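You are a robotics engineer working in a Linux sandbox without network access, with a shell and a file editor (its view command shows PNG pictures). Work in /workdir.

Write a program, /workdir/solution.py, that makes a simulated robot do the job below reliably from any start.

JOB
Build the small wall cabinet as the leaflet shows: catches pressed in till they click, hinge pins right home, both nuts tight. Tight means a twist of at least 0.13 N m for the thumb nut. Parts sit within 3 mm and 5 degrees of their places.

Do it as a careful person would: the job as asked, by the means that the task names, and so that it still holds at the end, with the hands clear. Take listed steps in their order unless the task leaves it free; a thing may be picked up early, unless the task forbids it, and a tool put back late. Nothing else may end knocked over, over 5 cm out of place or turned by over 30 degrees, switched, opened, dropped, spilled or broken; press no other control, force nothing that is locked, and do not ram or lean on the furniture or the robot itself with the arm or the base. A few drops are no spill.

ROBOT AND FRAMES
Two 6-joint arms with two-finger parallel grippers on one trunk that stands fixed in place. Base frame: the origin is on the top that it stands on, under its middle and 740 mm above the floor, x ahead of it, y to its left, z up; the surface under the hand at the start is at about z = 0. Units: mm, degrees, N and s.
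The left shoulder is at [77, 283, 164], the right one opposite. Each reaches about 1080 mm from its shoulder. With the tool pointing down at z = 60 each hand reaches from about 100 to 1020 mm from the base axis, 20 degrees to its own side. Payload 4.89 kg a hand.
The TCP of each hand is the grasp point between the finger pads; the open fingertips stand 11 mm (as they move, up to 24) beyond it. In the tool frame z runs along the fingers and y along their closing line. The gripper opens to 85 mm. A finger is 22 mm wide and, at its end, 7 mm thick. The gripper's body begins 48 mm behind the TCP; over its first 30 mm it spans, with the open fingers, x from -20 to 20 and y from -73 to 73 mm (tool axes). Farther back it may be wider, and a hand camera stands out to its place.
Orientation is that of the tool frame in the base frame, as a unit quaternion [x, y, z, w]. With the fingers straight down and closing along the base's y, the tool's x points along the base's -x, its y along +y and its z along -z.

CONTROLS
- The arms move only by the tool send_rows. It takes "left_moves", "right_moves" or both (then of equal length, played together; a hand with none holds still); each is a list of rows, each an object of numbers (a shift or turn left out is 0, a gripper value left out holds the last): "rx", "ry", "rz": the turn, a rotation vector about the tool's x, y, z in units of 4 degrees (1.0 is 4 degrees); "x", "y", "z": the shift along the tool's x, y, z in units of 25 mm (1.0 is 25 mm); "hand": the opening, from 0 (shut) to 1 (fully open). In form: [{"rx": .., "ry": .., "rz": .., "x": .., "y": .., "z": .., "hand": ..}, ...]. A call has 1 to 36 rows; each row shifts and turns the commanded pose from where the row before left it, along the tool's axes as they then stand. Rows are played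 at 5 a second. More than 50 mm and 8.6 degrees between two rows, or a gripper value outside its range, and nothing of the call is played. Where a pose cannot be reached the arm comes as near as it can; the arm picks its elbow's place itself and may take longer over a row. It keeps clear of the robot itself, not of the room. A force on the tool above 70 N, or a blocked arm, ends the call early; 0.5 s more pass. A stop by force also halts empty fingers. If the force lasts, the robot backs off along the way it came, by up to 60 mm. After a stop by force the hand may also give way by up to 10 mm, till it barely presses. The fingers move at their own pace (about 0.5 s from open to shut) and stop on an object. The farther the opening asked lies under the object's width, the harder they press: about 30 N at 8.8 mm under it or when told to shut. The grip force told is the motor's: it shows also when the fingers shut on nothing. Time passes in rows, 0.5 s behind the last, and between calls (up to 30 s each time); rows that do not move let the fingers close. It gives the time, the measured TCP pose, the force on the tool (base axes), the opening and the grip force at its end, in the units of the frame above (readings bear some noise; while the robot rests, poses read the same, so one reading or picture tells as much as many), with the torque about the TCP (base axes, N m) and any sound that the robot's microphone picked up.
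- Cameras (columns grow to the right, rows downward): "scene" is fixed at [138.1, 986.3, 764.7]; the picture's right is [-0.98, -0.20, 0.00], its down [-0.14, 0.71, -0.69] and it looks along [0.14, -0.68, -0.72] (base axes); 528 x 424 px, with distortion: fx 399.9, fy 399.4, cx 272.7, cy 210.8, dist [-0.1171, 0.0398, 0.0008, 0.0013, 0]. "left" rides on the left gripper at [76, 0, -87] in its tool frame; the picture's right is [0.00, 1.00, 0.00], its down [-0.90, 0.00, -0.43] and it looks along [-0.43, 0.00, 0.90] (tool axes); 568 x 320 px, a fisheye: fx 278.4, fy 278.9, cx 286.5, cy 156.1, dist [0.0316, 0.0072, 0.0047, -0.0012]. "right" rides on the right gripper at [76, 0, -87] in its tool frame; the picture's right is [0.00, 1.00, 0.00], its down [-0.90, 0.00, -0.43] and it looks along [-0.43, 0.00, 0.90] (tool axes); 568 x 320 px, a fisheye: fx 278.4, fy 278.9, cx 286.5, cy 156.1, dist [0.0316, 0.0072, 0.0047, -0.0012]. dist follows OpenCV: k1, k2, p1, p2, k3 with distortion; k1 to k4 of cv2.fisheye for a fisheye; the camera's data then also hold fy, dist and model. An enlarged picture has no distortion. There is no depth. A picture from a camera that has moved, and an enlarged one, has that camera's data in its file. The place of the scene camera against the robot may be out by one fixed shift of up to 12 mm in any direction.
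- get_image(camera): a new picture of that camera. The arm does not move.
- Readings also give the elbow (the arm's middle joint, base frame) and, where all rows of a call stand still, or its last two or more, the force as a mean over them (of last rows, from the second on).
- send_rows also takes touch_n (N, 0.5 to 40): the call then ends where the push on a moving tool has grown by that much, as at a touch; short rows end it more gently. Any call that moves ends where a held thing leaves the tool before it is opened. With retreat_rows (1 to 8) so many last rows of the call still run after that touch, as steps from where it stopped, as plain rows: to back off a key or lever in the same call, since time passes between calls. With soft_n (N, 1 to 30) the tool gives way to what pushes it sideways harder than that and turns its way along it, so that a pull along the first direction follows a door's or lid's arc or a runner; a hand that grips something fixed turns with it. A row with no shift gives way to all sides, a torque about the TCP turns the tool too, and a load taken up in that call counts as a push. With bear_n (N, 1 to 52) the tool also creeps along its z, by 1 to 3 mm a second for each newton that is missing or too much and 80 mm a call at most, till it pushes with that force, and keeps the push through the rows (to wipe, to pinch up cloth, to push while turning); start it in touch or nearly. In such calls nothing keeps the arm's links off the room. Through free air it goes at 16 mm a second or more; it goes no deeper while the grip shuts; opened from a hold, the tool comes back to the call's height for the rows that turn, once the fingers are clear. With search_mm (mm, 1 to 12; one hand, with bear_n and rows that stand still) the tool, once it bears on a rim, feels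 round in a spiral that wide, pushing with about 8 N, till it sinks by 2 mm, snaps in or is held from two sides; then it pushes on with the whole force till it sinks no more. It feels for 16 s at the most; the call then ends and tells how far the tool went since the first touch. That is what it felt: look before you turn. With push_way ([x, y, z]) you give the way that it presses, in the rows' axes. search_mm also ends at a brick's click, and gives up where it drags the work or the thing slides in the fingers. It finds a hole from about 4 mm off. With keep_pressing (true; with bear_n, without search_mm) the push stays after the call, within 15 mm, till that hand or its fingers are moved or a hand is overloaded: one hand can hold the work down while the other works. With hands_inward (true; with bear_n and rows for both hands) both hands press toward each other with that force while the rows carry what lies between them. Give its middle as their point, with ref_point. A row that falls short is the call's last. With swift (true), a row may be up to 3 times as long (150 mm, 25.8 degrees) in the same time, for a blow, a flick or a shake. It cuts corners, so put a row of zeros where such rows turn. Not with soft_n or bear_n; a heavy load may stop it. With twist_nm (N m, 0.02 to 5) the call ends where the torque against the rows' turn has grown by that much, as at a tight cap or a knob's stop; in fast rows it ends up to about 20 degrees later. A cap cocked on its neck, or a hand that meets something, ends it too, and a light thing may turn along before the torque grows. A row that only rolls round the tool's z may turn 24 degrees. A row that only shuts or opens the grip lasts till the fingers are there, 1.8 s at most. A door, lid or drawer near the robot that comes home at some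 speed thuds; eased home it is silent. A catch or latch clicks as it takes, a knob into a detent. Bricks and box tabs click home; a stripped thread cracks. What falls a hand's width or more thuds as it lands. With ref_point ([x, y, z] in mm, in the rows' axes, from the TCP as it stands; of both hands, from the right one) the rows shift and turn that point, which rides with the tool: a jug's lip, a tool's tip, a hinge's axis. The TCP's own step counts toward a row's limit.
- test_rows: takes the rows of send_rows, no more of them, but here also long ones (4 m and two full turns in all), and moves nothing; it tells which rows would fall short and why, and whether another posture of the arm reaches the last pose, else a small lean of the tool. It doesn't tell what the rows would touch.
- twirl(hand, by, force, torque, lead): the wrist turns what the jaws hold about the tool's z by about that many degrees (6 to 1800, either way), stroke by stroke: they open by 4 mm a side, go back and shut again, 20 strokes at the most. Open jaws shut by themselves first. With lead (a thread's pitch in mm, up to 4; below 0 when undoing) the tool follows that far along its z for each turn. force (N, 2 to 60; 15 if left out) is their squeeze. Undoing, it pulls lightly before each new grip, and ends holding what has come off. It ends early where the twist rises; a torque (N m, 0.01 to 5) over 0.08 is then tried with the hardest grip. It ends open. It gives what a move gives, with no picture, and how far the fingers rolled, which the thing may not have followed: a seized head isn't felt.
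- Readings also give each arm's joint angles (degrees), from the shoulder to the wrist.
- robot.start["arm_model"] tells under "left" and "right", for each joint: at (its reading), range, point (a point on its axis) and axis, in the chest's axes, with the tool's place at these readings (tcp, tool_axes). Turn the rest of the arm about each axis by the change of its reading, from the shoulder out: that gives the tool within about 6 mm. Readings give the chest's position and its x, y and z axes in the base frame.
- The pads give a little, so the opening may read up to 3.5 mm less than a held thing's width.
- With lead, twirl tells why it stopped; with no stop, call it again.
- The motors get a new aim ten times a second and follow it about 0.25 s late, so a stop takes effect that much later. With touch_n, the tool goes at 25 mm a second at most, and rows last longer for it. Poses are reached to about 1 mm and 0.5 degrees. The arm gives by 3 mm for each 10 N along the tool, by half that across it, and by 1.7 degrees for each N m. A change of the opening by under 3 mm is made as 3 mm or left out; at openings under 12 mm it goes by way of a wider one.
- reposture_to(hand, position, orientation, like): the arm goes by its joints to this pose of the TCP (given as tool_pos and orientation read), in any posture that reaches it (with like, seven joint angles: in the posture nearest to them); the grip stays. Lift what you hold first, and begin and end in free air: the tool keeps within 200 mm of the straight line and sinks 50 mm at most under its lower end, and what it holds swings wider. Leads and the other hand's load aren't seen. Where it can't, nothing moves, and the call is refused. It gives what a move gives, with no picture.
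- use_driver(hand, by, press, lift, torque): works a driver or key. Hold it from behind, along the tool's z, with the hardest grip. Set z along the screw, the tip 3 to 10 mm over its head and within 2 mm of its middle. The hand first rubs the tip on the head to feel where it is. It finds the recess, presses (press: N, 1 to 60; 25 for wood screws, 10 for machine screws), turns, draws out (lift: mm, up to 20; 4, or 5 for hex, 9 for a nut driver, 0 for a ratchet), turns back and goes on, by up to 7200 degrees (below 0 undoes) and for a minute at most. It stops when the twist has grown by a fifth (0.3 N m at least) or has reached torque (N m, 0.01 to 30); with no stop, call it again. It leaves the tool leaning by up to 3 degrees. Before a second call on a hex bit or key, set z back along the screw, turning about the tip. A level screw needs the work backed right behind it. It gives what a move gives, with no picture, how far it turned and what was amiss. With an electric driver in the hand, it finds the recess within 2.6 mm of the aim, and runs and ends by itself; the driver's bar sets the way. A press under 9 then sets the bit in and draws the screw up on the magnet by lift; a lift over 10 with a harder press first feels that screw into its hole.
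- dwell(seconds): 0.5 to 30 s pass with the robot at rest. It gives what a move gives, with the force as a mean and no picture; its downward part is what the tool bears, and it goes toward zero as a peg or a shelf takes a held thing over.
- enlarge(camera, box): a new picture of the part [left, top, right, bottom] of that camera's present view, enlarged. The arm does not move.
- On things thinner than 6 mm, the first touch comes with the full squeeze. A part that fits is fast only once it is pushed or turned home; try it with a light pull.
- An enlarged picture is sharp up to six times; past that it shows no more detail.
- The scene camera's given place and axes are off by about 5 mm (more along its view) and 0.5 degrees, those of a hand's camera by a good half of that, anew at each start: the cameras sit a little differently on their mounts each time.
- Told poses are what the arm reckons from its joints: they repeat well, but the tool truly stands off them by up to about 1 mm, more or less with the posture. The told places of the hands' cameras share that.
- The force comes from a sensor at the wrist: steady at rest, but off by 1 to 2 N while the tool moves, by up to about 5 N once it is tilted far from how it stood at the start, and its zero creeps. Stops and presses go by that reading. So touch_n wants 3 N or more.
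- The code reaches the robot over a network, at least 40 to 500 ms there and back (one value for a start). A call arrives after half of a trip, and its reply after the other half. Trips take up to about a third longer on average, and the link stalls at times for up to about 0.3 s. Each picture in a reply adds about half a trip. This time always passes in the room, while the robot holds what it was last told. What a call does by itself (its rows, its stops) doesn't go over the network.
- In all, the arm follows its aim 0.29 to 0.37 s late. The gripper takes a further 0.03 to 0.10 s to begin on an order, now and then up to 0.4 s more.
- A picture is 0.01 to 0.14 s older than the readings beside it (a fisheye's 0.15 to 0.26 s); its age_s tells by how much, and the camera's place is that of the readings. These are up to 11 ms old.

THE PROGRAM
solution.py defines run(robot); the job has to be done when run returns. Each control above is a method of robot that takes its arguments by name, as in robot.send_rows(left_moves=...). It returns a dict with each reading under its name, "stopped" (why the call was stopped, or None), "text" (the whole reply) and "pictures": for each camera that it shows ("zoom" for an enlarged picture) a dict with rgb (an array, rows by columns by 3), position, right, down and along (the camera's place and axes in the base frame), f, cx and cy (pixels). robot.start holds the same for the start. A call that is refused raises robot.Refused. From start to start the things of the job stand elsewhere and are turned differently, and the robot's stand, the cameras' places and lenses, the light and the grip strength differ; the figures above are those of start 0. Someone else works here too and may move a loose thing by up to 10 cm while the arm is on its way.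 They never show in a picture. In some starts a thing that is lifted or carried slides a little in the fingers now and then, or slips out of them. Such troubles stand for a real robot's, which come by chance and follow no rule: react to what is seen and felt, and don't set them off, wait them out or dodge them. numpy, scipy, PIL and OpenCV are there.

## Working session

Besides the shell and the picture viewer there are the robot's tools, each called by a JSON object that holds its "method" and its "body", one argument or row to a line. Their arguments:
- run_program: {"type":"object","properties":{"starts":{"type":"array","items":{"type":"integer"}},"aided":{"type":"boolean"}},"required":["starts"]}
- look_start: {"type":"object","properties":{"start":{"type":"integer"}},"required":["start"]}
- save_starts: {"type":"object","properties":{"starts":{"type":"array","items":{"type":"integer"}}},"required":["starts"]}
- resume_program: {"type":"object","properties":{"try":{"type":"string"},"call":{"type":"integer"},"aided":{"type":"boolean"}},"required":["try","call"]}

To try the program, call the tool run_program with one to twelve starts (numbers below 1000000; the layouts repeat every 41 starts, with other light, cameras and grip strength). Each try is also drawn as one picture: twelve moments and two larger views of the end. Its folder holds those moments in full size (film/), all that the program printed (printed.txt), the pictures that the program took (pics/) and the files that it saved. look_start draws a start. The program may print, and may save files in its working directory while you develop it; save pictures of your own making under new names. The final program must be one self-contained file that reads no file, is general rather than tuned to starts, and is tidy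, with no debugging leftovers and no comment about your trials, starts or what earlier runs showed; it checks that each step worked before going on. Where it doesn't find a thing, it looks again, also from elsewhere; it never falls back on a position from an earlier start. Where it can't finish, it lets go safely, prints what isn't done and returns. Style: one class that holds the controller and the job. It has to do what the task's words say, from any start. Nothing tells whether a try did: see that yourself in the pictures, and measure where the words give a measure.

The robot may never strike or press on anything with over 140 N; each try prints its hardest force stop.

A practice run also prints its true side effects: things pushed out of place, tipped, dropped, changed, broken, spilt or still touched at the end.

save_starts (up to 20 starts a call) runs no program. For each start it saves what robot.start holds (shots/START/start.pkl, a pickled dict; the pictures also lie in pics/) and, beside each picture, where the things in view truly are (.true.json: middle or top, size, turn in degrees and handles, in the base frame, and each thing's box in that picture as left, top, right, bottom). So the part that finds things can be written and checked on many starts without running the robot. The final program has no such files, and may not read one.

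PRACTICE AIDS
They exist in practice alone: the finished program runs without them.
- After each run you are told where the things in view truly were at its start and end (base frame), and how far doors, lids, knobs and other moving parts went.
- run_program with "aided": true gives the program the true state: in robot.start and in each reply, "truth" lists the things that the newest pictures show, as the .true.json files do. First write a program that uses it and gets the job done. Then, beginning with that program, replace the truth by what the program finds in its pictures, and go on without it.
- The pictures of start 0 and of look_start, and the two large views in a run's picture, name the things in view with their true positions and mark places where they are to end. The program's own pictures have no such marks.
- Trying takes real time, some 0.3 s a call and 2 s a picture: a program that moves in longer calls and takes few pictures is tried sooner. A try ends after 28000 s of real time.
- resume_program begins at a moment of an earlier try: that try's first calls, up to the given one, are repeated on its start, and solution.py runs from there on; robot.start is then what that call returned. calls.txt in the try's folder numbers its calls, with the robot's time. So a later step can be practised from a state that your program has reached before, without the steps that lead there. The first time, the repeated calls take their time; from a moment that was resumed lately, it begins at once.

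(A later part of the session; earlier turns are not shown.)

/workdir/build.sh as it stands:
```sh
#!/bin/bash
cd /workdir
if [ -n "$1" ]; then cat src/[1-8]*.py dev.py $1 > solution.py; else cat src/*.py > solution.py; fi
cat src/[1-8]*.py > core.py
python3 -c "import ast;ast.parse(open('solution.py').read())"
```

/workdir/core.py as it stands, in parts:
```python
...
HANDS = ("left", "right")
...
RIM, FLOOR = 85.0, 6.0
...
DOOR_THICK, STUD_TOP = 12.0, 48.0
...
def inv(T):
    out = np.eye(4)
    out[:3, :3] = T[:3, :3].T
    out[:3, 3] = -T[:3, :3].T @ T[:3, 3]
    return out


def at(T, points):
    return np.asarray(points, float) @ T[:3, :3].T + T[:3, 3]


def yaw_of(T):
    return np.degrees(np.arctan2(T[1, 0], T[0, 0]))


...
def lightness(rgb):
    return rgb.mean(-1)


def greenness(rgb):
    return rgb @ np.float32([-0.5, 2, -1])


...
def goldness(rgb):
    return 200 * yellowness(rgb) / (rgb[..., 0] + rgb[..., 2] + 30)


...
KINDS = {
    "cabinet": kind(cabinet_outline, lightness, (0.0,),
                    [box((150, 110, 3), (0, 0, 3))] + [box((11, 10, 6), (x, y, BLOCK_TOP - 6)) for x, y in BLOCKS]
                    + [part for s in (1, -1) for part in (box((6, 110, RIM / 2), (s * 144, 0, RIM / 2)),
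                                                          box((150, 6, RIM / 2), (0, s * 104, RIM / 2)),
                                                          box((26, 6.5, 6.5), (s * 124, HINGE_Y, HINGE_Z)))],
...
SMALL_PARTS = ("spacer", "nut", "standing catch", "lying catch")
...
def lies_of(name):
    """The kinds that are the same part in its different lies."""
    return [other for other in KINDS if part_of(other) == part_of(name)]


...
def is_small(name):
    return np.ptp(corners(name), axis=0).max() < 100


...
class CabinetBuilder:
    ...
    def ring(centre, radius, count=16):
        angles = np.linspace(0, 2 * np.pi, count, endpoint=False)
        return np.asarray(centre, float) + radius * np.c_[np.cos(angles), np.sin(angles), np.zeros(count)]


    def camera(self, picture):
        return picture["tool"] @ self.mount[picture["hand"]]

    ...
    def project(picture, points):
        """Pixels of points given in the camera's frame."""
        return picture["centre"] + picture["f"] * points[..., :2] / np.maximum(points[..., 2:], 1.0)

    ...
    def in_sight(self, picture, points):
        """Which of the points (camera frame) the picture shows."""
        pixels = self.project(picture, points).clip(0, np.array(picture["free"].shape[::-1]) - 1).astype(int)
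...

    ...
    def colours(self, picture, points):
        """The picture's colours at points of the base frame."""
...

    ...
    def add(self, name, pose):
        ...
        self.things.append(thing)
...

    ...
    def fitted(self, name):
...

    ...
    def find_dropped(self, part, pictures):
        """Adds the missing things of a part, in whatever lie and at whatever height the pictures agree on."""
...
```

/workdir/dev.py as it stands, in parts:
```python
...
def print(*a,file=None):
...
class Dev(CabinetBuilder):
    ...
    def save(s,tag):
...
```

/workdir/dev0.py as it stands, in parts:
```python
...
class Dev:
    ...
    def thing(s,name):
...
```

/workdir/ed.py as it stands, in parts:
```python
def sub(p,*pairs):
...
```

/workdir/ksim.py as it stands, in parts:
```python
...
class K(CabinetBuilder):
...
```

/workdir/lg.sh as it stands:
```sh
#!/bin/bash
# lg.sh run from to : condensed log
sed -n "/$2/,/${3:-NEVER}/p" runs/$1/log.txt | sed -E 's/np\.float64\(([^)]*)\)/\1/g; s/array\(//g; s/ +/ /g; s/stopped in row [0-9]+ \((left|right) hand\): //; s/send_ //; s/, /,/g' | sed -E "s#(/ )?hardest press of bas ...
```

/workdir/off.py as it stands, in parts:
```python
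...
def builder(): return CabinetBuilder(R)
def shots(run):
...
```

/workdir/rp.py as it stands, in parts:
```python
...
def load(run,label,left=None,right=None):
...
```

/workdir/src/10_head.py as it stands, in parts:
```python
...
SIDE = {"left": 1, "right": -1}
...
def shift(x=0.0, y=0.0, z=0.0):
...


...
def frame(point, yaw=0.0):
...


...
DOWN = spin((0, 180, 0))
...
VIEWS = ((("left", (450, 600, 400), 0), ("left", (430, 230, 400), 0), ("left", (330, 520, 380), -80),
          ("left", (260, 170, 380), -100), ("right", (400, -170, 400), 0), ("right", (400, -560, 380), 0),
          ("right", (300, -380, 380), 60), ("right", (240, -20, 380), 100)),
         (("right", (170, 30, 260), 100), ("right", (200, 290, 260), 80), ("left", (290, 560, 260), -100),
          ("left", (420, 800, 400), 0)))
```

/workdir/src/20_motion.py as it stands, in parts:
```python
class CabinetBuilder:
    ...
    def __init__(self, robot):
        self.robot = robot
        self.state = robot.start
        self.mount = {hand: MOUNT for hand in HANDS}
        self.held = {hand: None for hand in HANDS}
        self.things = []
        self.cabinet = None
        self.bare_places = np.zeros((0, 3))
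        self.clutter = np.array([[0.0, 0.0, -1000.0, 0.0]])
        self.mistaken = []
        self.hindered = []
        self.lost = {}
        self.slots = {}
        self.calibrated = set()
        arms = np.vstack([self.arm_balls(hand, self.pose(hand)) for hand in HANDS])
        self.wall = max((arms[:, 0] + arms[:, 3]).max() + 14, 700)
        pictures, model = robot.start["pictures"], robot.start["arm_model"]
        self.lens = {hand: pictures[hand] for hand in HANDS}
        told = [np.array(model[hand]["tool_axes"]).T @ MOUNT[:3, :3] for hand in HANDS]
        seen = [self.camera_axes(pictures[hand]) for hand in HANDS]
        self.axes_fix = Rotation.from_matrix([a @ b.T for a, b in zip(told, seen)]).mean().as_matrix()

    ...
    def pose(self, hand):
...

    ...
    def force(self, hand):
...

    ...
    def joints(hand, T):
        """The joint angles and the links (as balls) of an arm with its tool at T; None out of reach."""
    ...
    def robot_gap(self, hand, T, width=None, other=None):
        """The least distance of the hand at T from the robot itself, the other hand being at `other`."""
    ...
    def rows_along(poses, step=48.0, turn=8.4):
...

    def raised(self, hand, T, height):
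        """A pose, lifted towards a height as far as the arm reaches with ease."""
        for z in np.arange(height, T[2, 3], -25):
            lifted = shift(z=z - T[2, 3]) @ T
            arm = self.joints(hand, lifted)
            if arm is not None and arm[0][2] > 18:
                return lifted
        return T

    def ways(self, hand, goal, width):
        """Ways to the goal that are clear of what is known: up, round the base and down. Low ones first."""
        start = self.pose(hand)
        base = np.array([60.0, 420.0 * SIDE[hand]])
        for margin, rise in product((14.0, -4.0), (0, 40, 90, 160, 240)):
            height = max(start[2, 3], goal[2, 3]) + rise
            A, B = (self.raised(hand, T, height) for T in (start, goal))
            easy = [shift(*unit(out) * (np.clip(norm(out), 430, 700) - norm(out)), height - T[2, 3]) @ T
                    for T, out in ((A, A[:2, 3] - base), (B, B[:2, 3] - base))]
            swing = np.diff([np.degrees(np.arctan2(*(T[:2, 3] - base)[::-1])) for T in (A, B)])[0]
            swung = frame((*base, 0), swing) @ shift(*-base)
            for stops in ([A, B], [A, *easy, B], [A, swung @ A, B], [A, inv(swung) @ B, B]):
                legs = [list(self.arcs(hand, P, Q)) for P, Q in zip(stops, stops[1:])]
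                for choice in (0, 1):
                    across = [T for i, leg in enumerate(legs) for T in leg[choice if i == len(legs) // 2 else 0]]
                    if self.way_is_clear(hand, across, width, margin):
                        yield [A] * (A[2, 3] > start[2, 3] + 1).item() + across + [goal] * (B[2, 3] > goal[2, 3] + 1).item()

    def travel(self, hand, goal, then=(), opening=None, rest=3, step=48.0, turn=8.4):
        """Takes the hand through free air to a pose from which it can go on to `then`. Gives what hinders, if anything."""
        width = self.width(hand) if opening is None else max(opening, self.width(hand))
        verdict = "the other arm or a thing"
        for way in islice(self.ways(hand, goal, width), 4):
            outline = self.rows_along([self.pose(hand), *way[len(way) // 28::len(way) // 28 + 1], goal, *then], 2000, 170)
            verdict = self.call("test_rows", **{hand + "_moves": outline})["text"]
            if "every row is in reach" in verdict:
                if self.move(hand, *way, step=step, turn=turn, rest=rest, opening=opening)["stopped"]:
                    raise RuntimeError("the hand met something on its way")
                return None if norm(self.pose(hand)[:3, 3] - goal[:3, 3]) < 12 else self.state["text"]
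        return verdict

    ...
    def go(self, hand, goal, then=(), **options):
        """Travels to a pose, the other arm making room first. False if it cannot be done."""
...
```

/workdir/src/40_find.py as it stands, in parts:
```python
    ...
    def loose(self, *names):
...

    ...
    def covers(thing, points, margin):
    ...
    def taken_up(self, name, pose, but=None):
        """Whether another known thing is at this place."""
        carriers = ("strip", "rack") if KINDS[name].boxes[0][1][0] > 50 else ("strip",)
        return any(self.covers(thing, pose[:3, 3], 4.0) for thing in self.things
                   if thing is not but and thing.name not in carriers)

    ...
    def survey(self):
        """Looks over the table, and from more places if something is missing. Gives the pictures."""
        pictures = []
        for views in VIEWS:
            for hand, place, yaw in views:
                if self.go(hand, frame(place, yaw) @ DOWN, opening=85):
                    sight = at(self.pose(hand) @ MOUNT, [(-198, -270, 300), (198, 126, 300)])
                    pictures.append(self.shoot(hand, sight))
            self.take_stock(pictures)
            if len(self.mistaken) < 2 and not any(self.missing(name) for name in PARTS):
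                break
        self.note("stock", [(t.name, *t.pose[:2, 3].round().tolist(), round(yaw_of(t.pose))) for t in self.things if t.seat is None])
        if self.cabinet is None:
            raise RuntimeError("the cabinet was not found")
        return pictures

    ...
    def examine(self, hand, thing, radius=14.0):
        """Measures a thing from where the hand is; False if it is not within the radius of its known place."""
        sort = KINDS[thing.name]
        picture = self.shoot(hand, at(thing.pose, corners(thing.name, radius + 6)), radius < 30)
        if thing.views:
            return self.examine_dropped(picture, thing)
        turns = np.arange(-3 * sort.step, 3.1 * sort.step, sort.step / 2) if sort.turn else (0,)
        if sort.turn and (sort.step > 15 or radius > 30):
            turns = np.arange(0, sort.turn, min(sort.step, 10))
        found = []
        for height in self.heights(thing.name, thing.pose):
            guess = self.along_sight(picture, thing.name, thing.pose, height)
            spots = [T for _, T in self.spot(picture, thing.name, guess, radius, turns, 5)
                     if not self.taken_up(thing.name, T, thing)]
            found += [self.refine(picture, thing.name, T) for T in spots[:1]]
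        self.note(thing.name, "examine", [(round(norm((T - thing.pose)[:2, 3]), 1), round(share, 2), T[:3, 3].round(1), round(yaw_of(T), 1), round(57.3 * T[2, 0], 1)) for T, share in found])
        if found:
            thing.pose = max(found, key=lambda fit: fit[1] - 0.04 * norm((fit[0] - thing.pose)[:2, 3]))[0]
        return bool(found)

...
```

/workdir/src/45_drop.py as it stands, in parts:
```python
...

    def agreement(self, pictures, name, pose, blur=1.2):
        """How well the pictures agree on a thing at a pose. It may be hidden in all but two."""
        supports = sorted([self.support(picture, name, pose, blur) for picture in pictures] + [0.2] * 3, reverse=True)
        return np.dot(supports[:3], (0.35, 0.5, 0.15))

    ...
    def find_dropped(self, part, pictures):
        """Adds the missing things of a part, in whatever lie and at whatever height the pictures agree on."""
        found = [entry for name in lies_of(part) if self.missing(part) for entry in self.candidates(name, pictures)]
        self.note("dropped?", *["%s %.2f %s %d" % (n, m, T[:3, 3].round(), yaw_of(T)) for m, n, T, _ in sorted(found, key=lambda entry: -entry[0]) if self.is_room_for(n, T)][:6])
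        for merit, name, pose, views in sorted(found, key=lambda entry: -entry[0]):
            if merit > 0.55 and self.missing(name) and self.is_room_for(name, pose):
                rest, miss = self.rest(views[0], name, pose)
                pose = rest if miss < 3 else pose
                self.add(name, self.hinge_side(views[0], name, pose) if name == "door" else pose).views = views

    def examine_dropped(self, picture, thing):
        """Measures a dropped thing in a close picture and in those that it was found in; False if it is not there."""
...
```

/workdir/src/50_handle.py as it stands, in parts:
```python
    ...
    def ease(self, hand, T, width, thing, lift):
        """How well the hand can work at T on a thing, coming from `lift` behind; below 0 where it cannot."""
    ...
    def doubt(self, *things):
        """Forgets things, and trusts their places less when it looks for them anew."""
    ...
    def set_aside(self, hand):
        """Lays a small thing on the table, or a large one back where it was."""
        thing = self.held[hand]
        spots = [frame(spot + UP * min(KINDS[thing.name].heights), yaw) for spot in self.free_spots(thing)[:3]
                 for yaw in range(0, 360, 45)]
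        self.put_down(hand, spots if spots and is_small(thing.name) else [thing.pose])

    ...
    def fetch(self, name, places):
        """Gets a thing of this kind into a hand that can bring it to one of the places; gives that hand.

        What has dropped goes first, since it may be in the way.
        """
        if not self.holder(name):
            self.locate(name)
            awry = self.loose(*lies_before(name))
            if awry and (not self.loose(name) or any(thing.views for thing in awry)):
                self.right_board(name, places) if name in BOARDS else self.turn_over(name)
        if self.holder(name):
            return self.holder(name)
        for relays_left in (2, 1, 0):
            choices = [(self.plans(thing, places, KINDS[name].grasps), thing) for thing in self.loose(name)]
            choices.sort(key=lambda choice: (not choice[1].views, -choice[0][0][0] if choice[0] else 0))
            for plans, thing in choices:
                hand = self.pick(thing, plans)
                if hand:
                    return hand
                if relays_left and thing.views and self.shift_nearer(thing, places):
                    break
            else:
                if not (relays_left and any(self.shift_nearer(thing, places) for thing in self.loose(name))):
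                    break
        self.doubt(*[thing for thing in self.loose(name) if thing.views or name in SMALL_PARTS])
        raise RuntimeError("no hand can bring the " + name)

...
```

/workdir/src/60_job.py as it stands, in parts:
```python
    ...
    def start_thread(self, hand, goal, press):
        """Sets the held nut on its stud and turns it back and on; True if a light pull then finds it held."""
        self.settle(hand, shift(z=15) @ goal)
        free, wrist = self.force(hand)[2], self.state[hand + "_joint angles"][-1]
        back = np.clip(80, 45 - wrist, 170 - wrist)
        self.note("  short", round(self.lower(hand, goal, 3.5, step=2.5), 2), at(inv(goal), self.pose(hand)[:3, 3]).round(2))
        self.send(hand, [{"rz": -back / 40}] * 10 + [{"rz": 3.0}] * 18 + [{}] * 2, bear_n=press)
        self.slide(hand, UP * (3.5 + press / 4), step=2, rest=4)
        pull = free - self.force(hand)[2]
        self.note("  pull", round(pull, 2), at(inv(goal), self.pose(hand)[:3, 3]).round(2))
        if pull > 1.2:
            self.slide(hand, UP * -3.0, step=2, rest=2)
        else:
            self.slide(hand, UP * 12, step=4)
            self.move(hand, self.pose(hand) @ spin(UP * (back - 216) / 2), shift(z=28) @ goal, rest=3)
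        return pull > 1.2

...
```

View /workdir/view/a.png

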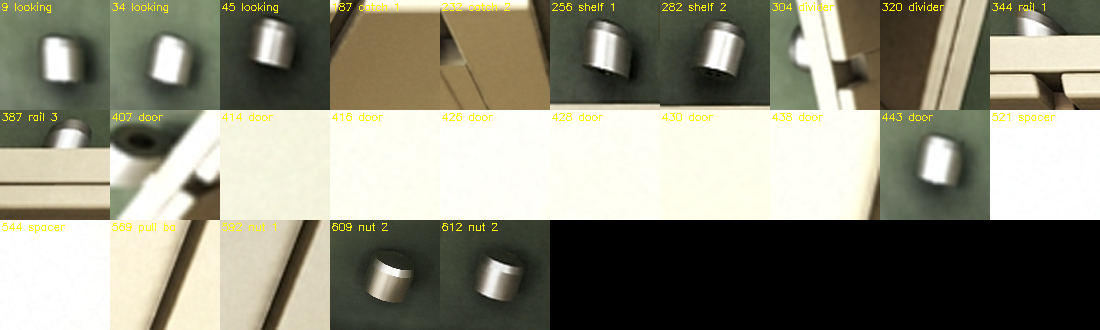

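```bash
cd /workdir && python3 - <<'E'
import pickle
L=pickle.load(open('layouts.pkl','rb'))
for k,v in sorted(L.items()):
    print(k,[(t['name'][:9],t['centre'],t['tilt']) for t in v if t['name'] in('thumb nut','spacer') and (t['tilt'] or t['centre'][2]>12)], [t['tilt'] for t in v if 'catch' in t['name']], sum(t['name']=='thumb nut' for t in v), sum(t['name']=='spacer' for t in v))
E
W=190 ./lg.sh 034_start308 "== nut 2" "== clearing the left" | grep -v " test " | cut -c1-170 | head -60
```

```text
0 [] [90, 0] 1 2
1 [] [90, 90] 1 1
2 [] [0, 90] 1 2
3 [] [90, 0] 0 1
4 [] [90, 90] 1 2
5 [] [90, 90] 2 0
6 [] [0, 90] 2 1
7 [] [90, 90] 1 2
8 [] [90, 90] 2 1
9 [] [0, 90] 1 2
10 [('thumb nut', [245.0, 285.0, 19.0], 0)] [90, 0] 1 2
11 [] [90, 90] 1 2
12 [] [0, 90] 1 2
13 [] [90, 90] 1 2
14 [] [0, 90] 1 2
15 [] [90, 90] 1 2
16 [] [0, 90] 1 2
17 [] [90, 0] 1 2
18 [('spacer', [223.0, 142.0, 20.0], 0)] [90, 90] 1 2
19 [] [0, 90] 2 1
20 [] [0, 90] 1 2
21 [] [90, 90] 1 2
22 [('thumb nut', [190.0, 293.0, 19.0], 0)] [90, 90] 2 1
23 [('thumb nut', [224.0, 169.0, 19.0], 0)] [90, 90] 2 1
24 [] [90, 90] 1 2
25 [] [90, 0] 1 2
26 [] [90, 0] 1 2
27 [] [90, 90] 1 2
28 [] [90, 90] 1 2
29 [] [90, 90] 1 2
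== nut 2 at call 606,1434 s,cpu 214
#608 pick nut right 874 lean 0 at [-0. 0. 19.]
#609 nut examine []
#612 nut examine [(2.7,0.42,[298.2,133.9,8.5]),0.0,0.0)]
#612 SETBACK nut 2 the nut was not where it had been seen
#614 pick nut right 875 lean 0 at [-0. 0. 19.]
#615 nut examine []
#615 SETBACK nut 2 the nut was not where it had been seen
#632 dropped? lying nut 0.85 [298. 133. 8.] -1 lying nut 0.85 [298. 133. 8.] -1 lying nut 0.85 [297. 133. 8.] 174 lying nut 0.85 [298. 133. 8.] -1 lying nut 0.83 [298. 13
#634 pick lying nut left 881 lean 0 at [-0. 0. 15.]
#635 lying nut examine freely 0.43 [297.8 132.6 9.7] -4 2.4
#640 grip 19.2 [-0.7 1.2 1.7] [-0.42 -0.23 0.19]
 #648 1517s l touch_n=3.5 [155.2,-50.7,34.2] F [-0.5,0.6,1.1] T [-0.12,-0.07,-0.02] w 19.5 | touch; 
 #649 1518s l touch_n=5 [155.1,-50.7,34.0] F [-0.6,-0.3,0.5] T [-0.03,-0.08,-0.02] w 19.5 | touch; 
 #650 1519s l touch_n=7 [155.2,-50.7,33.8] F [-0.5,0.0,0.4] T [-0.1,-0.08,-0.01] w 19.5 | touch; 
#650 down 8.8
#656 pick lying nut left 795 lean 50 at [18. 0. 15.]
#657 lying nut examine [(5.8,0.62,[152.2,-45.2,9.7]),-59.0,0.0)]
#662 grip 18.5 [1.7 0.3 1.1] [-0.17 0.38 -0.09]
 #670 1556s l touch_n=3.5 [205.5,-60.1,29.0] F [2.0,-0.5,0.4] T [-0.11,0.19,-0.18] w 18.5 | touch; 
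#670 down 2.34
#674 pick nut left 881 lean 0 at [-0. 0. 19.]
#675 nut examine []
#678 nut examine []
#678 SETBACK nut 2 the nut was not where it had been seen
#693 dropped? upturned nut 0.88 [205. -76. 8.] 0 upturned nut 0.88 [205. -76. 8.] 0 upturned nut 0.88 [205. -76. 8.] 0 upturned nut 0.88 [205. -76. 8.] 0 upturned nut 0.8
#695 pick upturned nut left 798 lean 50 at [17. 0. 16.]
#696 upturned nut examine freely 0.85 [204.4 -76. 8.6] 0 0.1
#701 grip 18.5 [-0.4 -0.4 3.7] [-0.39 0.21 0.36]
#709 down 1.04
#713 pick lying nut left 887 lean 0 at [-0. 0. 15.]
#714 lying nut examine [(0.9,0.62,[ 155.7,-149.4,9.7]),-90.0,0.0),(5.9,0.58,[ 155.6,-144.2,19.7]),-87.0,0.0)]
#721 grip 19.2 [0. 0.7 0.8] [0.09 0.39 0.11]
 #729 1667s l touch_n=3.5 [154.9,-50.0,25.0] F [0.1,0.8,1.6] T [-0.15,0.02,-0.01] w 19.2 | touch; 
#729 down -0.08
#733 pick lying nut left 798 lean 50 at [18. 0. 15.]
#734 lying nut examine [(0.5,0.57,[155.2,-49.6,9.7]),-59.7,0.0),(5.5,0.53,[158.2,-54.5,19.7]),-60.3,0.0)]
#739 grip 19.5 [1.2 0.2 0.1] [-0.25 -0.53 0.51]
 #747 1702s l touch_n=3.5 [155.1,-136.1,26.1] F [0.1,0.4,0.8] T [-0.08,0.05,-0.03] w 19.5 | touch; 
#747 down -0.15
#751 pick nut left 881 lean 0 at [-0. 0. 19.]
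#752 nut examine [(0.8,0.94,[ 155.1,-151.6,8.6]),-90.2,0.0)]
#757 grip 19.2 [-0.1 -0.2 0.3] [ 0.27 -0. 0.18]
#762 cabinet 0.67 0.85 [440.22 146.01 -0.53] -81.45
#763 held nut 1.0 [0. 0.1 0.4] [0. 0.]
 #767 1735s l touch_n=3.5 [537.0,112.2,158.1] F [-0.1,0.3,0.9] T [-0.05,-0.05,-0.03] w 19.2 | touch; 
#767 short 6.32 [-0.09 0.68 -6.32]
#769 pull 4.4 [ 0.27 0.33 -4.52]
 #771 1805s twirl l by=1200 force=15 torque=0.17 lead=1.0 [537.5,111.7,151.4] F [-0.1,0.6,0.6] T [-0.12,-0.03,-0.03] w 29.2 | fingers rolled: 880.0 / strokes: 6
 #772 1866s twirl l by=1200 force=15 torque=0.17 lead=1.0 [536.7,111.9,148.9] F [-0.1,0.5,0.5] T [-0.1,-0.04,-0.04] w 29.2 | fingers rolled: 900.0 / strokes: 6
 #773 1899s twirl l by=1200 force=15 torque=0.17 lead=1.0 [537.0,111.6,148.9] F [-0.5,0.3,0.5] T [-0.05,-0.08,-0.04] w 29.2 | fingers rolled: 201.0 / strokes: 4 / stopped
#773 end True [-0.67 0.59 2.88]
== clearing the left hand at call 776,1902 s,cpu 267
```

```bash
cd /workdir && cat ed.py && cat > e.py <<'E'
from ed import *
sub('src/10_head.py','''         (("right", (170, 30, 260), 100), ("right", (200, 290, 260), 80), ("left", (290, 560, 260), -100),
          ("left", (420, 800, 400), 0)))''','''         (("right", (170, 30, 260), 100), ("right", (200, 290, 260), 80), ("right", (290, -560, 260), 100),
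          ("left", (200, -290, 260), -80), ("left", (290, 560, 260), -100), ("left", (420, 800, 400), 0)))''')
sub('src/20_motion.py','''        self.calibrated = set()
''','''        self.surveys = 0
        self.calibrated = set()
''')
sub('src/40_find.py','''        pictures = []
        for views in VIEWS:
            for hand, place, yaw in views:
                if self.go(hand, frame(place, yaw) @ DOWN, opening=85):''','''        pictures, aside = [], shift(*self.ring((35, 0, 0), -35, 3)[self.surveys % 3])
        self.surveys += 1
        for views in VIEWS:
            for hand, place, yaw in views:
                if self.go(hand, aside @ frame(place, yaw) @ DOWN, opening=85):''')
sub('src/40_find.py','''        return any(self.covers(thing, pose[:3, 3], 4.0) for thing in self.things
                   if thing is not but and thing.name not in carriers)''','''        return any(self.covers(thing, pose[:3, 3], 4.0 if is_small(name) else 14.0) for thing in self.things
                   if thing is not but and thing.name not in carriers)''')
sub('src/60_job.py','''        free, wrist = self.force(hand)[2], self.state[hand + "_joint angles"][-1]
        back = np.clip(80, 45 - wrist, 170 - wrist)''','''        free, roll = self.force(hand)[2], -SIDE[hand] * self.state[hand + "_joint angles"][-1]
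        back = np.clip(80, 45 + roll, 170 + roll)''')
sub('src/50_handle.py','''spots if spots and is_small(thing.name) else [thing.pose])''','''spots if spots and is_small(thing.name) else [thing.pose @ S for S in KINDS[thing.name].alike])''')
sub('src/50_handle.py','''        self.doubt(*[thing for thing in self.loose(name) if thing.views or name in SMALL_PARTS])
''','''        self.doubt(*self.loose(name))
''')
sub('src/20_motion.py','''    def raised(self, hand, T, height):
        """A pose, lifted towards a height as far as the arm reaches with ease."""
        for z in np.arange(height, T[2, 3], -25):
            lifted = shift(z=z - T[2, 3]) @ T
            arm = self.joints(hand, lifted)
            if arm is not None and arm[0][2] > 18:''','''    def raised(self, hand, T, height, width):
        """A pose, lifted towards a height as far as the arm reaches with ease and keeps clear of the robot."""
        for z in np.arange(height, T[2, 3], -25):
            lifted = shift(z=z - T[2, 3]) @ T
            arm = self.joints(hand, lifted)
            if arm is not None and arm[0][2] > 18 and self.robot_gap(hand, lifted, width) > 0:''')
sub('src/20_motion.py','''self.raised(hand, T, height) for''','''self.raised(hand, T, height, width) for''')
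sub('src/20_motion.py','''            outline = self.rows_along([self.pose(hand), *way[len(way) // 28::len(way) // 28 + 1], goal, *then], 2000, 170)
''','''            stops = [way[i] for i in np.unique(np.linspace(0, len(way) - 2, 27).astype(int))]
            outline = self.rows_along([self.pose(hand), *stops, goal, *then], 2000, 170)
''')
E
PYTHONPATH=. python3 e.py && ./build.sh && cat kall.sh && sed -n 1,200p ksim.py
```

```text
def sub(p,*pairs):
    p='/workdir/src/'+p; s=open(p).read()
    for a,b in zip(pairs[::2],pairs[1::2]):
        assert a in s,(p,a)
        s=s.replace(a,b)
    open(p,'w').write(s)
def block(p,start,end,new):
    p='/workdir/src/'+p; s=open(p).read(); i=s.index(start); j=s.index(end,i+1) if end else len(s)
    open(p,'w').write(s[:i]+new+s[j:])Traceback (most recent call last):
  File "/workdir/e.py", line 2, in <module>
    sub('src/10_head.py','''         (("right", (170, 30, 260), 100), ("right", (200, 290, 260), 80), ("left", (290, 560, 260), -100),
    ~~~^^^^^^^^^^^^^^^^^^^^^^^^^^^^^^^^^^^^^^^^^^^^^^^^^^^^^^^^^^^^^^^^^^^^^^^^^^^^^^^^^^^^^^^^^^^^^^^^^^^^^^^^^^^^^^^^^^^^^^^^^^^^^^^
              ("left", (420, 800, 400), 0)))''','''         (("right", (170, 30, 260), 100), ("right", (200, 290, 260), 80), ("right", (290, -560, 260), 100),
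              ^^^^^^^^^^^^^^^^^^^^^^^^^^^^^^^^^^^^^^^^^^^^^^^^^^^^^^^^^^^^^^^^^^^^^^^^^^^^^^^^^^^^^^^^^^^^^^^^^^^^^^^^^^^^^^^^^^^^^^^^^^^^^^^^^^^^^^^^^^^^^^^^
              ("left", (200, -290, 260), -80), ("left", (290, 560, 260), -100), ("left", (420, 800, 400), 0)))''')
              ^^^^^^^^^^^^^^^^^^^^^^^^^^^^^^^^^^^^^^^^^^^^^^^^^^^^^^^^^^^^^^^^^^^^^^^^^^^^^^^^^^^^^^^^^^^^^^^^^^^^
  File "/workdir/ed.py", line 2, in sub
    p='/workdir/src/'+p; s=open(p).read()
                           ~~~~^^^
FileNotFoundError: [Errno 2] No such file or directory: '/workdir/src/src/10_head.py'
```

```bash
cd /workdir && sed -i "s#'src/#'#g" e.py && python3 - <<'E'
s=open('e.py').read()
s=s.replace("""'''        return any(self.covers(thing, pose[:3, 3], 4.0 if is_small(name) else 14.0) for thing in self.things
                   if thing is not but and thing.name not in carriers)''')""","""'''        return any(self.covers(thing, pose[:3, 3], 14.0 if thing.name == name and not is_small(name) else 4.0)
                   for thing in self.things if thing is not but and thing.name not in carriers)''')""")
open('e.py','w').write(s)
E
PYTHONPATH=. python3 e.py && ./build.sh && cat kall.sh && sed -n 1,200p ksim.py
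```

```text
#!/bin/bash
export OMP_NUM_THREADS=1 OPENBLAS_NUM_THREADS=1
python3 ksim.py $(seq 0 2 29) > o1.txt 2>&1 & python3 ksim.py $(seq 1 2 29) > o2.txt 2>&1; wait; sort -n o1.txt o2.txt | cut -c1-${W:-260}
"""kinematic stand-in: checks only the planning (reach, ways, relays) on the seen layouts"""
from off import *
import time, io, contextlib
L=pickle.load(open('layouts.pkl','rb'))
class Rb:
    start=R.start
    class Refused(Exception): pass
class K(CabinetBuilder):
    def __init__(s,n):
        super().__init__(Rb); s.state=dict(s.state,stopped=None,text=''); s.out=[]; s.tests=0; s.bad=0; s.rows=0; s.n=n
        rng=np.random.default_rng(n); T=L[n]
        for t in T:
            k=t['name'].split()[-1]; c=np.array(t['centre']); y=t['yaw']
            if k=='cabinet': s.cabinet=s.add(k,frame((*c[:2],0),y)@shift(0,6.75,0))
            elif k=='door': s.add(k,frame((*c[:2],30),y)@shift(0,6.75,0))
            elif k in('shelf','divider','bar'): s.add(k,frame(c,y))
            elif k=='rail': s.add(k,frame(c,y+90))
            elif k in('nut','spacer'): s.add(k,frame((*c[:2],{'nut':8.5,'spacer':10}[k]+10*(c[2]>14))))
            elif k=='catch': s.add('lying catch',frame(c,y+180)) if c[2]<9 else s.add('standing catch',frame((*c[:2],12.5)))
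            elif k=='leaflet': s.add(k,frame((c[0]-81,c[1],0)))
        P=[np.array(t['centre']) for t in T if t['name'].endswith('pin')] or [np.array([190.,y+s.cabinet.pose[1,3],24]) for y in (170,-152)]
        for a,b in (P,P[::-1]): s.add('pin',frame(a,np.degrees(np.arctan2(*(b-a)[1::-1]))))
        if not s.loose('leaflet'): s.add('leaflet',frame((max(at(s.cabinet.pose,corners('cabinet'))[:,0].max()+20,540),s.cabinet.pose[1,3]+20,0)))
        s.add_fixtures([]); s.wall=max(700,s.loose('leaflet')[0].pose[0,3]+185)
        for k in('nut','spacer'):
            while s.missing(k):
                p=np.r_[rng.uniform((70,0),(330,450)),KINDS[k].heights[0]]
                if s.clearance(np.array([[*p,10]]))>15 and norm(p[:2]-(60,420))>100 and norm(p[:2])>120: s.add(k,frame(p))
        pts=np.array([(x,y,0.) for x in range(130,560,25) for y in range(-400,420,25)])
        s.bare_places=np.array([p for p in pts if s.clearance(np.array([[p[0],p[1],25,0]]))>30 and min(norm(p[:2]-(60,420)),norm(p[:2]-(60,-420)))>130])
        s.calibrated={'left','right'}
        for h,p,y in (('left',(260,400,380),-60),('right',(400,-170,300),0)): s.put(h,frame(p,y)@DOWN)
    def put(s,h,T): s.state[h+'_tool_pos']=T[:3,3].copy(); s.state[h+'_orientation']=Rotation.from_matrix(T[:3,:3]).as_quat()
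    def judge(s,h,T,w):
        a=s.joints(h,T)
        if a is None: return 'joint'
        keep=s.held; s.held={k:None for k in HANDS}; bias=s.BIAS+5*np.sin(T[0,3]/17+T[1,3]/23+7*T[0,0]+5*T[2,1])
        g=s.robot_gap(h,T,w); g0=s.robot_gap(h,T,w,shift(5000)) if g<bias else g; s.held=keep
        if g0<bias: return "the robot's body"
        if g<bias: return 'the other arm'
    BIAS=float(os.environ.get('BIAS',1))
    def call(s,name,**k):
        s.state=dict(s.state,stopped=None,text='heard: snap')
        if name=='twirl': s.state['text']=s.state['stopped']='the twist at the wrist rose to the torque asked for'
        if name not in('send_rows','test_rows'): return s.state
        h='left' if 'left_moves' in k else 'right'; T=s.pose(h); w=s.width(h); s.tests+=name=='test_rows'
        for r in k[h+'_moves']:
            T1=T@shift(*[25*r.get(a,0) for a in 'xyz'])@spin([4*r.get('r'+a,0) for a in 'xyz'])
            if 'hand' in r: w=r['hand']*85 or s.want
            if r and (name=='test_rows' or len(k[h+'_moves'])<8):
                why=s.judge(h,T1,w)
                if why:
                    if name=='test_rows': s.bad+=1; return dict(text='fall short '+why)
                    s.out.append('SHORT(%s)'%why); s.state['text']='out of reach'; break
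            T=T1
        if name=='test_rows': return dict(text='every row is in reach')
        s.rows+=len(k[h+'_moves']); s.put(h,T); s.state[h+'_gripper_width']=w; return s.state
    def take(s,hand,thing,grasp,width,turn): s.want=width; return super().take(hand,thing,grasp,width,turn)
    def lower(s,hand,goal,*a,**k): return super().lower(hand,goal,beyond=0)
    want=12.
    def settle(s,hand,goal,*a,**k): s.move(hand,goal)
    def true_up(s,*a): pass
    def slot_offsets(s): return []
    def sway(s,*a): pass
    def examine(s,*a): return True
    def shoot(s,*a): return None
    def find_cabinet(s,*a): return True
    def measure_held(s,*a): return True
    def fit(s,v,p,*a,**k): return p,1.
    def scan(s,pic,sh,o,p,*a): return [(1.,p)]
    def sight_hinge(s,*a): return True
    def start_thread(s,h,g,f): s.move(h,g); return True
    def measure_door(s,hand): return s.pose(hand)@s.held[hand].in_hand
    def survey(s): raise RuntimeError('survey')
    def note(s,*w):
        if w[0]=='pick': s.out.append(''.join(x[0] for x in w[1].split())[:2].ljust(1)+w[1][1]*(' ' not in w[1])+w[2][0].upper()+(str(w[5]) if w[5] else ''))
        if w[0]=='SETBACK': s.out.append('!'+w[1]+':'+str(w[2])[:28]+'!')
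        if w[0]=='pull': s.out.append('pull%d'%w[1][0])
MAST0=beads((-10,0,20),(-200,0,800),45,30)
if __name__=='__main__':
    for n in map(int,sys.argv[1:]):
        s=K(n); t0=time.time()
        with contextlib.redirect_stdout(io.StringIO()) as f: s.run()
        import itertools
        print(n,'OK' if 'built' in f.getvalue() else 'FAIL','%.0fs t%d/%d r%d'%(time.time()-t0,s.bad,s.tests,s.rows),*[k for k,_ in itertools.groupby(s.out,lambda x:x if x[0] in '!S' else object()) for k in [next(_)]],flush=True)
```

```bash
cd /workdir && cat > t.py <<'E'
from ksim import *
for n in (0,16):
  s=K(n)
  for k in range(3):
    aside=shift(*s.ring((35,0,0),-35,3)[k]); o=[]
    for views in VIEWS:
        for hand,place,yaw in views: o.append(int(s.go(hand,aside@frame(place,yaw)@DOWN,opening=85)))
    print(n,aside[:3,3].round(),o,s.out)
E
python3 t.py; (./kall.sh > kall.txt 2>&1 &)
```

```text
0 [0. 0. 0.] [1, 1, 1, 1, 1, 1, 1, 1, 1, 1, 1, 1, 1, 1] []
0 [ 52. -30.   0.] [1, 1, 1, 1, 1, 1, 1, 1, 1, 1, 1, 1, 1, 1] []
0 [53. 30.  0.] [1, 1, 1, 1, 1, 1, 1, 1, 1, 1, 1, 0, 1, 1] []
16 [0. 0. 0.] [1, 1, 1, 1, 1, 1, 1, 1, 1, 1, 1, 1, 1, 1] []
16 [ 52. -30.   0.] [1, 1, 1, 1, 1, 1, 1, 1, 1, 1, 1, 1, 1, 1] []
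16 [53. 30.  0.] [1, 1, 1, 1, 1, 1, 1, 1, 1, 1, 1, 1, 1, 1] []
```

```bash
cd /workdir && cat > e.py <<'E'
from ed import *
sub('40_find.py','''shift(*self.ring((35, 0, 0), -35, 3)[self.surveys % 3])''','''shift(*((0, 0), (-30, 50), (30, -50))[self.surveys % 3])''')
E
PYTHONPATH=. python3 e.py; cat dt2.py; grep -H "LOST \(spacer\|nut\)" runs/03*/log.txt | sed -E 's/ +/ /g' | cut -c6-80; grep -c "no \(spacer\|nut\) was found" runs/03*/log.txt | grep -v ":0"
```

```text
"""offline find_dropped on the searches of a run: dt2.py 033 parts [starts]"""
from off import *
import re,time
want=sys.argv[2].split(','); only=sys.argv[3].split(',') if len(sys.argv)>3 else None
ims=[];labs=[]
for r in sorted(glob.glob('runs/%s_*'%sys.argv[1])):
    if only and r.split('start')[1] not in only: continue
    last=0; ev=[]; part=None
    for l in open(r+'/log.txt'):
        m=re.match(r'#(\d+) SETBACK',l)
        if m: last=int(m.group(1))
        m=re.match(r'== .* at call (\d+)',l)
        if m: last=int(m.group(1))
        m=re.match(r'#(\d+) dropped\? ([a-z ]+) 0',l)
        if m and part_of(m.group(2)) in want and (not ev or ev[-1][0]!=last): ev.append((last,int(m.group(1)),m.group(2),l))
    if not ev: continue
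    P=shots(r)
    for a,b,n,l in ev[:int(os.environ.get('N',3))]:
        ps=[p for p in P if a<p['call']<=b]; s=builder(); s.calibrated=set(HANDS)
        for p in ps: s.mount[p['hand']]=p['mount']
        for nm,pose,seat,ih,held in ps[-1]['things']: s.add(nm,pose).seat=seat
        notes=[]; s.note=lambda *w:notes.append(w); k=len(s.things); t0=time.time(); s.find_dropped(n,ps)
        T={t['name']:(t['centre'],t.get('tilt'),t.get('yaw')) for p in ps for t in p['truth'] if part_of(n) in t['name']}
        print(r[5:],b,list(T.values()),'%.0fs'%(time.time()-t0),'=>',[(t.name,t.pose[:3,3].round().tolist()) for t in s.things[k:]],'\n     ',*notes[0][1:6],sep=' ',flush=True)
        for t in s.things[k:]: ims.append(draw(s,t.views[0],[(t.pose,KINDS[t.name].outline,(255,0,255))],4,max(90,int(3.5*corners(t.name).max())))); labs.append('%s %d %s'%(r[-3:],b,t.name))
sheet(ims,'view/a.png',cols=6,size=250,labels=labs)
033_start248/log.txt:#351 LOST nut [236.8 55.5 131.1]
033_start251/log.txt:#219 LOST spacer [126.4 178. 185. ]
033_start251/log.txt:#390 LOST nut [317.5 300.8 179.6]
033_start257/log.txt:#406 LOST spacer [224.8 84.5 183.2]
033_start257/log.txt:#888 LOST nut [ 283.4 -108.8 178.9]
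033_start260/log.txt:#427 LOST spacer [ 479.4 -124.7 190.4]
033_start260/log.txt:#930 LOST nut [ 395.7 -101.7 187.2]
033_start275/log.txt:#219 LOST spacer [340.2 -5.9 164.9]
034_start293/log.txt:#393 LOST spacer [318.8 254.1 120.9]
034_start305/log.txt:#637 LOST nut [130.5 202.5 130.8]
034_start309/log.txt:#503 LOST spacer [167.1 109.7 184.9]
runs/034_start303/log.txt:9
```

```bash
cd /workdir && grep -A3 "^#427 LOST\|^#930 LOST" runs/033_start260/log.txt | sed -E 's/ +/ /g' | cut -c1-150; grep "dropped?" runs/033_start260/log.txt | cut -c1-140 | head -8; python3 - <<'E'
from off import *
for r,a,b in (('033_start260',427,470),('033_start260',930,970)):
    ps=[p for p in shots('runs/'+r) if a<p['call']<b]
    print({(t['name'],tuple(t['centre']),t['tilt']) for p in ps for t in p['truth'] if t['name'] in('spacer','thumb nut')}, [p['call'] for p in ps])
E
```

```text
#427 LOST spacer [ 479.4 -124.7 190.4]
#428 SETBACK spacer 2 the spacer slipped out of the fingers
#443 dropped? spacer 0.94 [ 479. -125. 13.] spacer 0.94 [ 479. -125. 13.] spacer 0.94 [ 479. -125. 13.] spacer 0.94 [ 479. -125. 13.] spacer 0.93 [ 47
#445 pick spacer right 852 lean 0 at [-0. 0. 20.]
--
#930 LOST nut [ 395.7 -101.7 187.2]
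#931 SETBACK nut 2 the nut slipped out of the fingers
#946 dropped? nut 0.91 [ 438. -163. 10.] nut 0.91 [ 438. -163. 10.] nut 0.91 [ 438. -163. 10.] nut 0.91 [ 438. -163. 10.] nut 0.91 [ 438. -163. 10.] l
#948 pick nut right 886 lean 0 at [-0. 0. 19.]
#443 dropped? spacer 0.94 [ 479. -125.   13.] spacer 0.94 [ 479. -125.   13.] spacer 0.94 [ 479. -125.   13.] spacer 0.94 [ 479. -125.   13.
#615 dropped? bar 0.92 [ 281. -302.   21.] bar 0.92 [ 281. -302.   21.] bar 0.92 [ 281. -302.   21.] bar 0.92 [ 281. -302.   21.] bar 0.91 [
#946 dropped? nut 0.91 [ 438. -163.   10.] nut 0.91 [ 438. -163.   10.] nut 0.91 [ 438. -163.   10.] nut 0.91 [ 438. -163.   10.] nut 0.91 [
{('spacer', (292.0, 92.0, 236.0), 0), ('spacer', (279.0, 1.0, 171.0), 0), ('spacer', (279.0, 1.0, 170.0), 0), ('spacer', (479.0, -125.0, 10.0), 0), ('spacer', (43.0, 97.0, 10.0), 0), ('spacer', (291.0, 92.0, 236.0), 0), ('thumb nut', (112.0, 148.0, 9.0), 0)} [431, 434, 437, 440, 443, 446, 460, 463, 466, 469]
{('thumb nut', (290.0, 92.0, 237.0), 0), ('spacer', (480.0, -126.0, 10.0), 0), ('thumb nut', (278.0, 0.0, 168.0), 0), ('spacer', (43.0, 97.0, 10.0), 0), ('thumb nut', (290.0, 93.0, 237.0), 0), ('thumb nut', (438.0, -163.0, 9.0), 0)} [934, 937, 940, 943, 946, 949, 960, 963, 966, 969]
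```

```bash
cd /workdir && python3 - <<'E'
from off import *
out=[]; labs=[]
for r,a,b,nm in (('033_start275',219,260,'spacer'),('033_start251',390,430,'thumb nut'),('034_start293',393,410,'spacer')):
    ps=[p for p in shots('runs/'+r) if a<p['call']<b]
    T={(tuple(t['centre']),t['tilt']) for p in ps for t in p['truth'] if t['name']==nm}
    print(r,T, [p['call'] for p in ps])
    s=builder()
    for c,tilt in T:
      if 80<c[2]<125:
        k=0
        for p in ps:
            s.mount[p['hand']]=p['mount']
            q=at(inv(s.camera(p)),np.array(c)[None])
            if s.in_sight(p,q)[0] and k<8 and any(tuple(t['centre'])==c for t in p['truth']):
                k+=1
                u=s.project(p,q)[0]; rr=int(26*p['f']/q[0,2])
                im=cv2.getRectSubPix(p['rgb'].astype(np.uint8),(2*rr,2*rr),(float(u[0]),float(u[1])))
                im=cv2.resize(im,(130,130),interpolation=cv2.INTER_CUBIC); cv2.putText(im,'%s %d'%(r[-3:],p['call']),(1,10),0,0.35,(255,0,0)); out.append(im)
while len(out)%8: out.append(np.zeros((130,130,3),np.uint8))
from PIL import Image
Image.fromarray(np.vstack([np.hstack(out[i:i+8]) for i in range(0,len(out),8)])).save('view/a.png')
E
```

```text
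033_start275 {((291.0, 99.0, 107.0), 0), ((346.0, -42.0, 98.0), 90)} [223, 226, 229, 232, 235, 238, 241, 244, 247, 250, 253, 256, 259]
033_start251 {((294.0, 187.0, 161.0), 1), ((317.0, 320.0, 9.0), 0)} [394, 397, 400, 403, 406, 409, 419, 420]
034_start293 {((319.0, 255.0, 10.0), 0), ((145.0, 96.0, 10.0), 0)} [400, 403, 406, 409]
```

View /workdir/view/a.png

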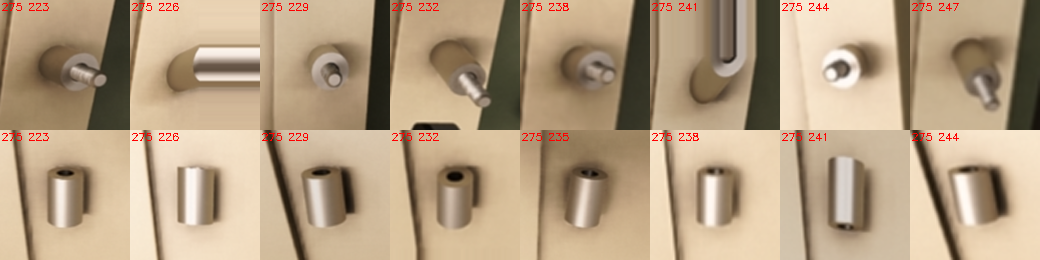

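```bash
cd /workdir && cat > t.py <<'E'
from off import *
import time
def dim(s,picture,w=0.02):
    door=s.fitted('door')[0]
    points=at(door.pose,[(x,y,3) for x in range(-100,101,20) for y in range(-60,61,20)])
    points=points[s.in_sight(picture,at(inv(s.camera(picture)),points))]
    if len(points)<5: return picture
    rgb=cv2.GaussianBlur(picture['rgb'],(0,0),1.0)
    warmth=goldness(rgb)
    wood=np.median(goldness(s.colours(picture,points)))
    f=np.clip((wood-warmth)/(0.45*wood),0,1)
    f=np.where(greenness(rgb)>0.55*lightness(rgb)+1e9,1,f)
    p={k:v for k,v in picture.items() if isinstance(k,str)}
    p['rgb']=picture['rgb']*(0.3+0.7*f[...,None]).astype(np.float32)
    return p
r='runs/033_start275'
ps=[p for p in shots(r) if 219<p['call']<=235]
s=builder(); s.calibrated=set(HANDS)
for p in ps: s.mount[p['hand']]=p['mount']
for nm,pose,seat,ih,held in ps[-1]['things']: s.add(nm,pose).seat=seat
print([t.name for t in s.things])
ds=[dim(s,p) for p in ps]
notes=[]; s.note=lambda *w:notes.append(w); k=len(s.things); t0=time.time(); s.find_dropped('spacer',ds)
print(time.time()-t0,[(t.name,t.pose[:3,3].round().tolist(),yaw_of(t.pose)) for t in s.things[k:]],notes)
from PIL import Image
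Image.fromarray(np.hstack([cv2.resize(p['rgb'],(330,330),interpolation=cv2.INTER_AREA) for p in (ps[0],ds[0],ds[2],ds[3])]).astype(np.uint8)).save('view/a.png')
E
python3 t.py
```

```text
['cabinet', 'leaflet', 'door', 'shelf', 'shelf', 'divider', 'rail', 'rail', 'rail', 'bar', 'pin', 'pin', 'rack', 'strip', 'spacer', 'nut', 'nut', 'lying catch', 'lying catch']
18.177892208099365 [('lying spacer', [347.0, -42.0, 98.0], np.float64(-3.3954700264626894))] [('dropped?', 'lying spacer 0.63 [346. -42.  99.] -3', 'lying spacer 0.47 [ 239. -137.   22.] 0', 'lying spacer 0.42 [ 188. -139.   20.] 1', 'lying spacer 0.39 [ 403. -286.    9.] 90', 'lying spacer 0.39 [376. -54.  22.] 0', 'lying spacer 0.13 [347. -48.  57.] -2')]
```

View /workdir/view/a.png

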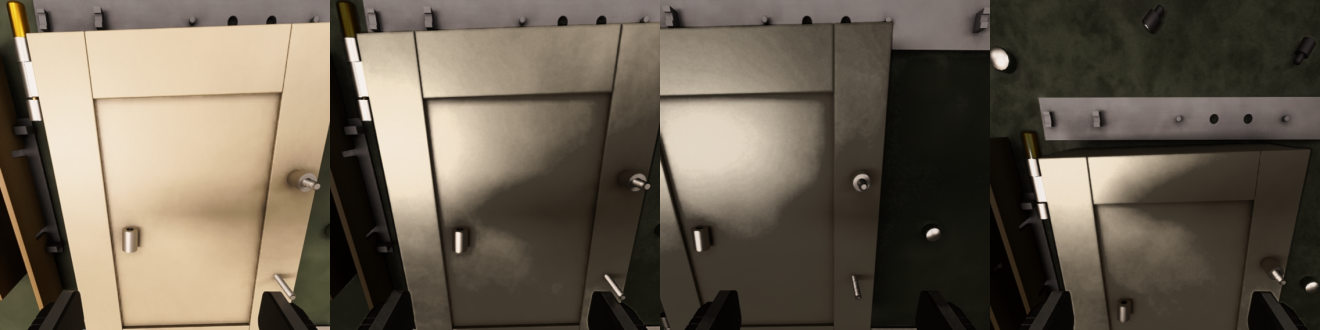

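```bash
cd /workdir && cat > e.py <<'E'
from ed import *
sub('45_drop.py','''    def agreement(self''','''    def dim_door(self, picture, name):
        """A picture with the fitted door darkened but for what is greyer than its wood: steel shows there as on the table."""
        if KINDS[name].shade is not lightness or not self.fitted("door"):
            return picture
        camera, door = self.camera(picture), self.fitted("door")[0]
        drop = camera[2, 3] - RIM - DOOR_THICK
        pixels = np.dstack(np.indices(picture["free"].shape)[::-1]) - picture["centre"]
        rays = np.dstack([pixels, np.full(pixels.shape[:2], picture["f"])]) @ camera[:3, :3].T
        on_door = self.covers(door, camera[:3, 3] + rays * drop / np.maximum(-rays[..., 2:], 1), 0.0)
        warmth = goldness(cv2.GaussianBlur(picture["rgb"], (0, 0), 1.0)).clip(0, 255)
        wood = cv2.medianBlur(np.uint8(warmth), 2 * int(min(22 * picture["f"] / drop, 100)) + 1) + 0.5
        gain = np.where(on_door, 0.3 + 0.7 * np.clip((1 - warmth / wood) / 0.4, 0, 1), 1)
        return {**{key: picture[key] for key in ("f", "centre", "hand", "tool", "free")},
                "rgb": np.float32(picture["rgb"] * gain[..., None])}

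    def agreement(self''','''        found = [entry for name in lies_of(part)''','''        pictures = [self.dim_door(picture, part) for picture in pictures]
        found = [entry for name in lies_of(part)''')
sub('40_find.py','self.examine_dropped(picture, thing)','self.examine_dropped(self.dim_door(picture, thing.name), thing)')
E
PYTHONPATH=. python3 e.py; cat kall.txt | cut -c1-200; pgrep -f ksim | wc -l
```

```text
2
```

```bash
cd /workdir && ./build.sh && cat > t.py <<'E'
from off import *
import time
r='runs/033_start275'
P=shots(r); ims=[]
for a,b in ((219,235),(235,250)):
  ps=[p for p in P if a<p['call']<=b]
  s=builder(); s.calibrated=set(HANDS)
  for p in ps: s.mount[p['hand']]=p['mount']
  for nm,pose,seat,ih,held in ps[-1]['things']: s.add(nm,pose).seat=seat
  notes=[]; s.note=lambda *w:notes.append(w); k=len(s.things); t0=time.time(); s.find_dropped('spacer',ps)
  print(round(time.time()-t0),[(t.name,t.pose[:3,3].round().tolist(),yaw_of(t.pose)) for t in s.things[k:]],notes)
  ims+=[s.dim_door(p,'spacer') for p in (ps[0],ps[2])]
from PIL import Image
Image.fromarray(np.hstack([cv2.resize(p['rgb'],(330,330),interpolation=cv2.INTER_AREA) for p in ims]).astype(np.uint8)).save('view/a.png')
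E
python3 t.py
```

```text
21 [('lying spacer', [347.0, -42.0, 98.0], np.float64(-3.397800846905974))] [('dropped?', 'lying spacer 0.67 [346. -42.  99.] -3', 'lying spacer 0.38 [460. -97. 101.] 0', 'lying spacer 0.18 [376. -80.  24.] 1', 'lying spacer 0.12 [ 354. -220.   28.] 0', 'lying spacer 0.04 [ 473. -121.   45.] 0', 'lying spacer -0.04 [ 253. -125.   51.] 0')]
12 [('lying spacer', [347.0, -42.0, 98.0], np.float64(-2.690424163806375))] [('dropped?', 'lying spacer 0.77 [346. -42.  99.] -2', 'lying spacer 0.77 [346. -42.  99.] 0', 'lying spacer 0.76 [346. -42.  99.] -1', 'lying spacer 0.45 [323. -49.  18.] -2', 'lying spacer 0.41 [ 408. -357.    4.] 94', 'lying spacer 0.39 [368. -51.  21.] 0')]
```

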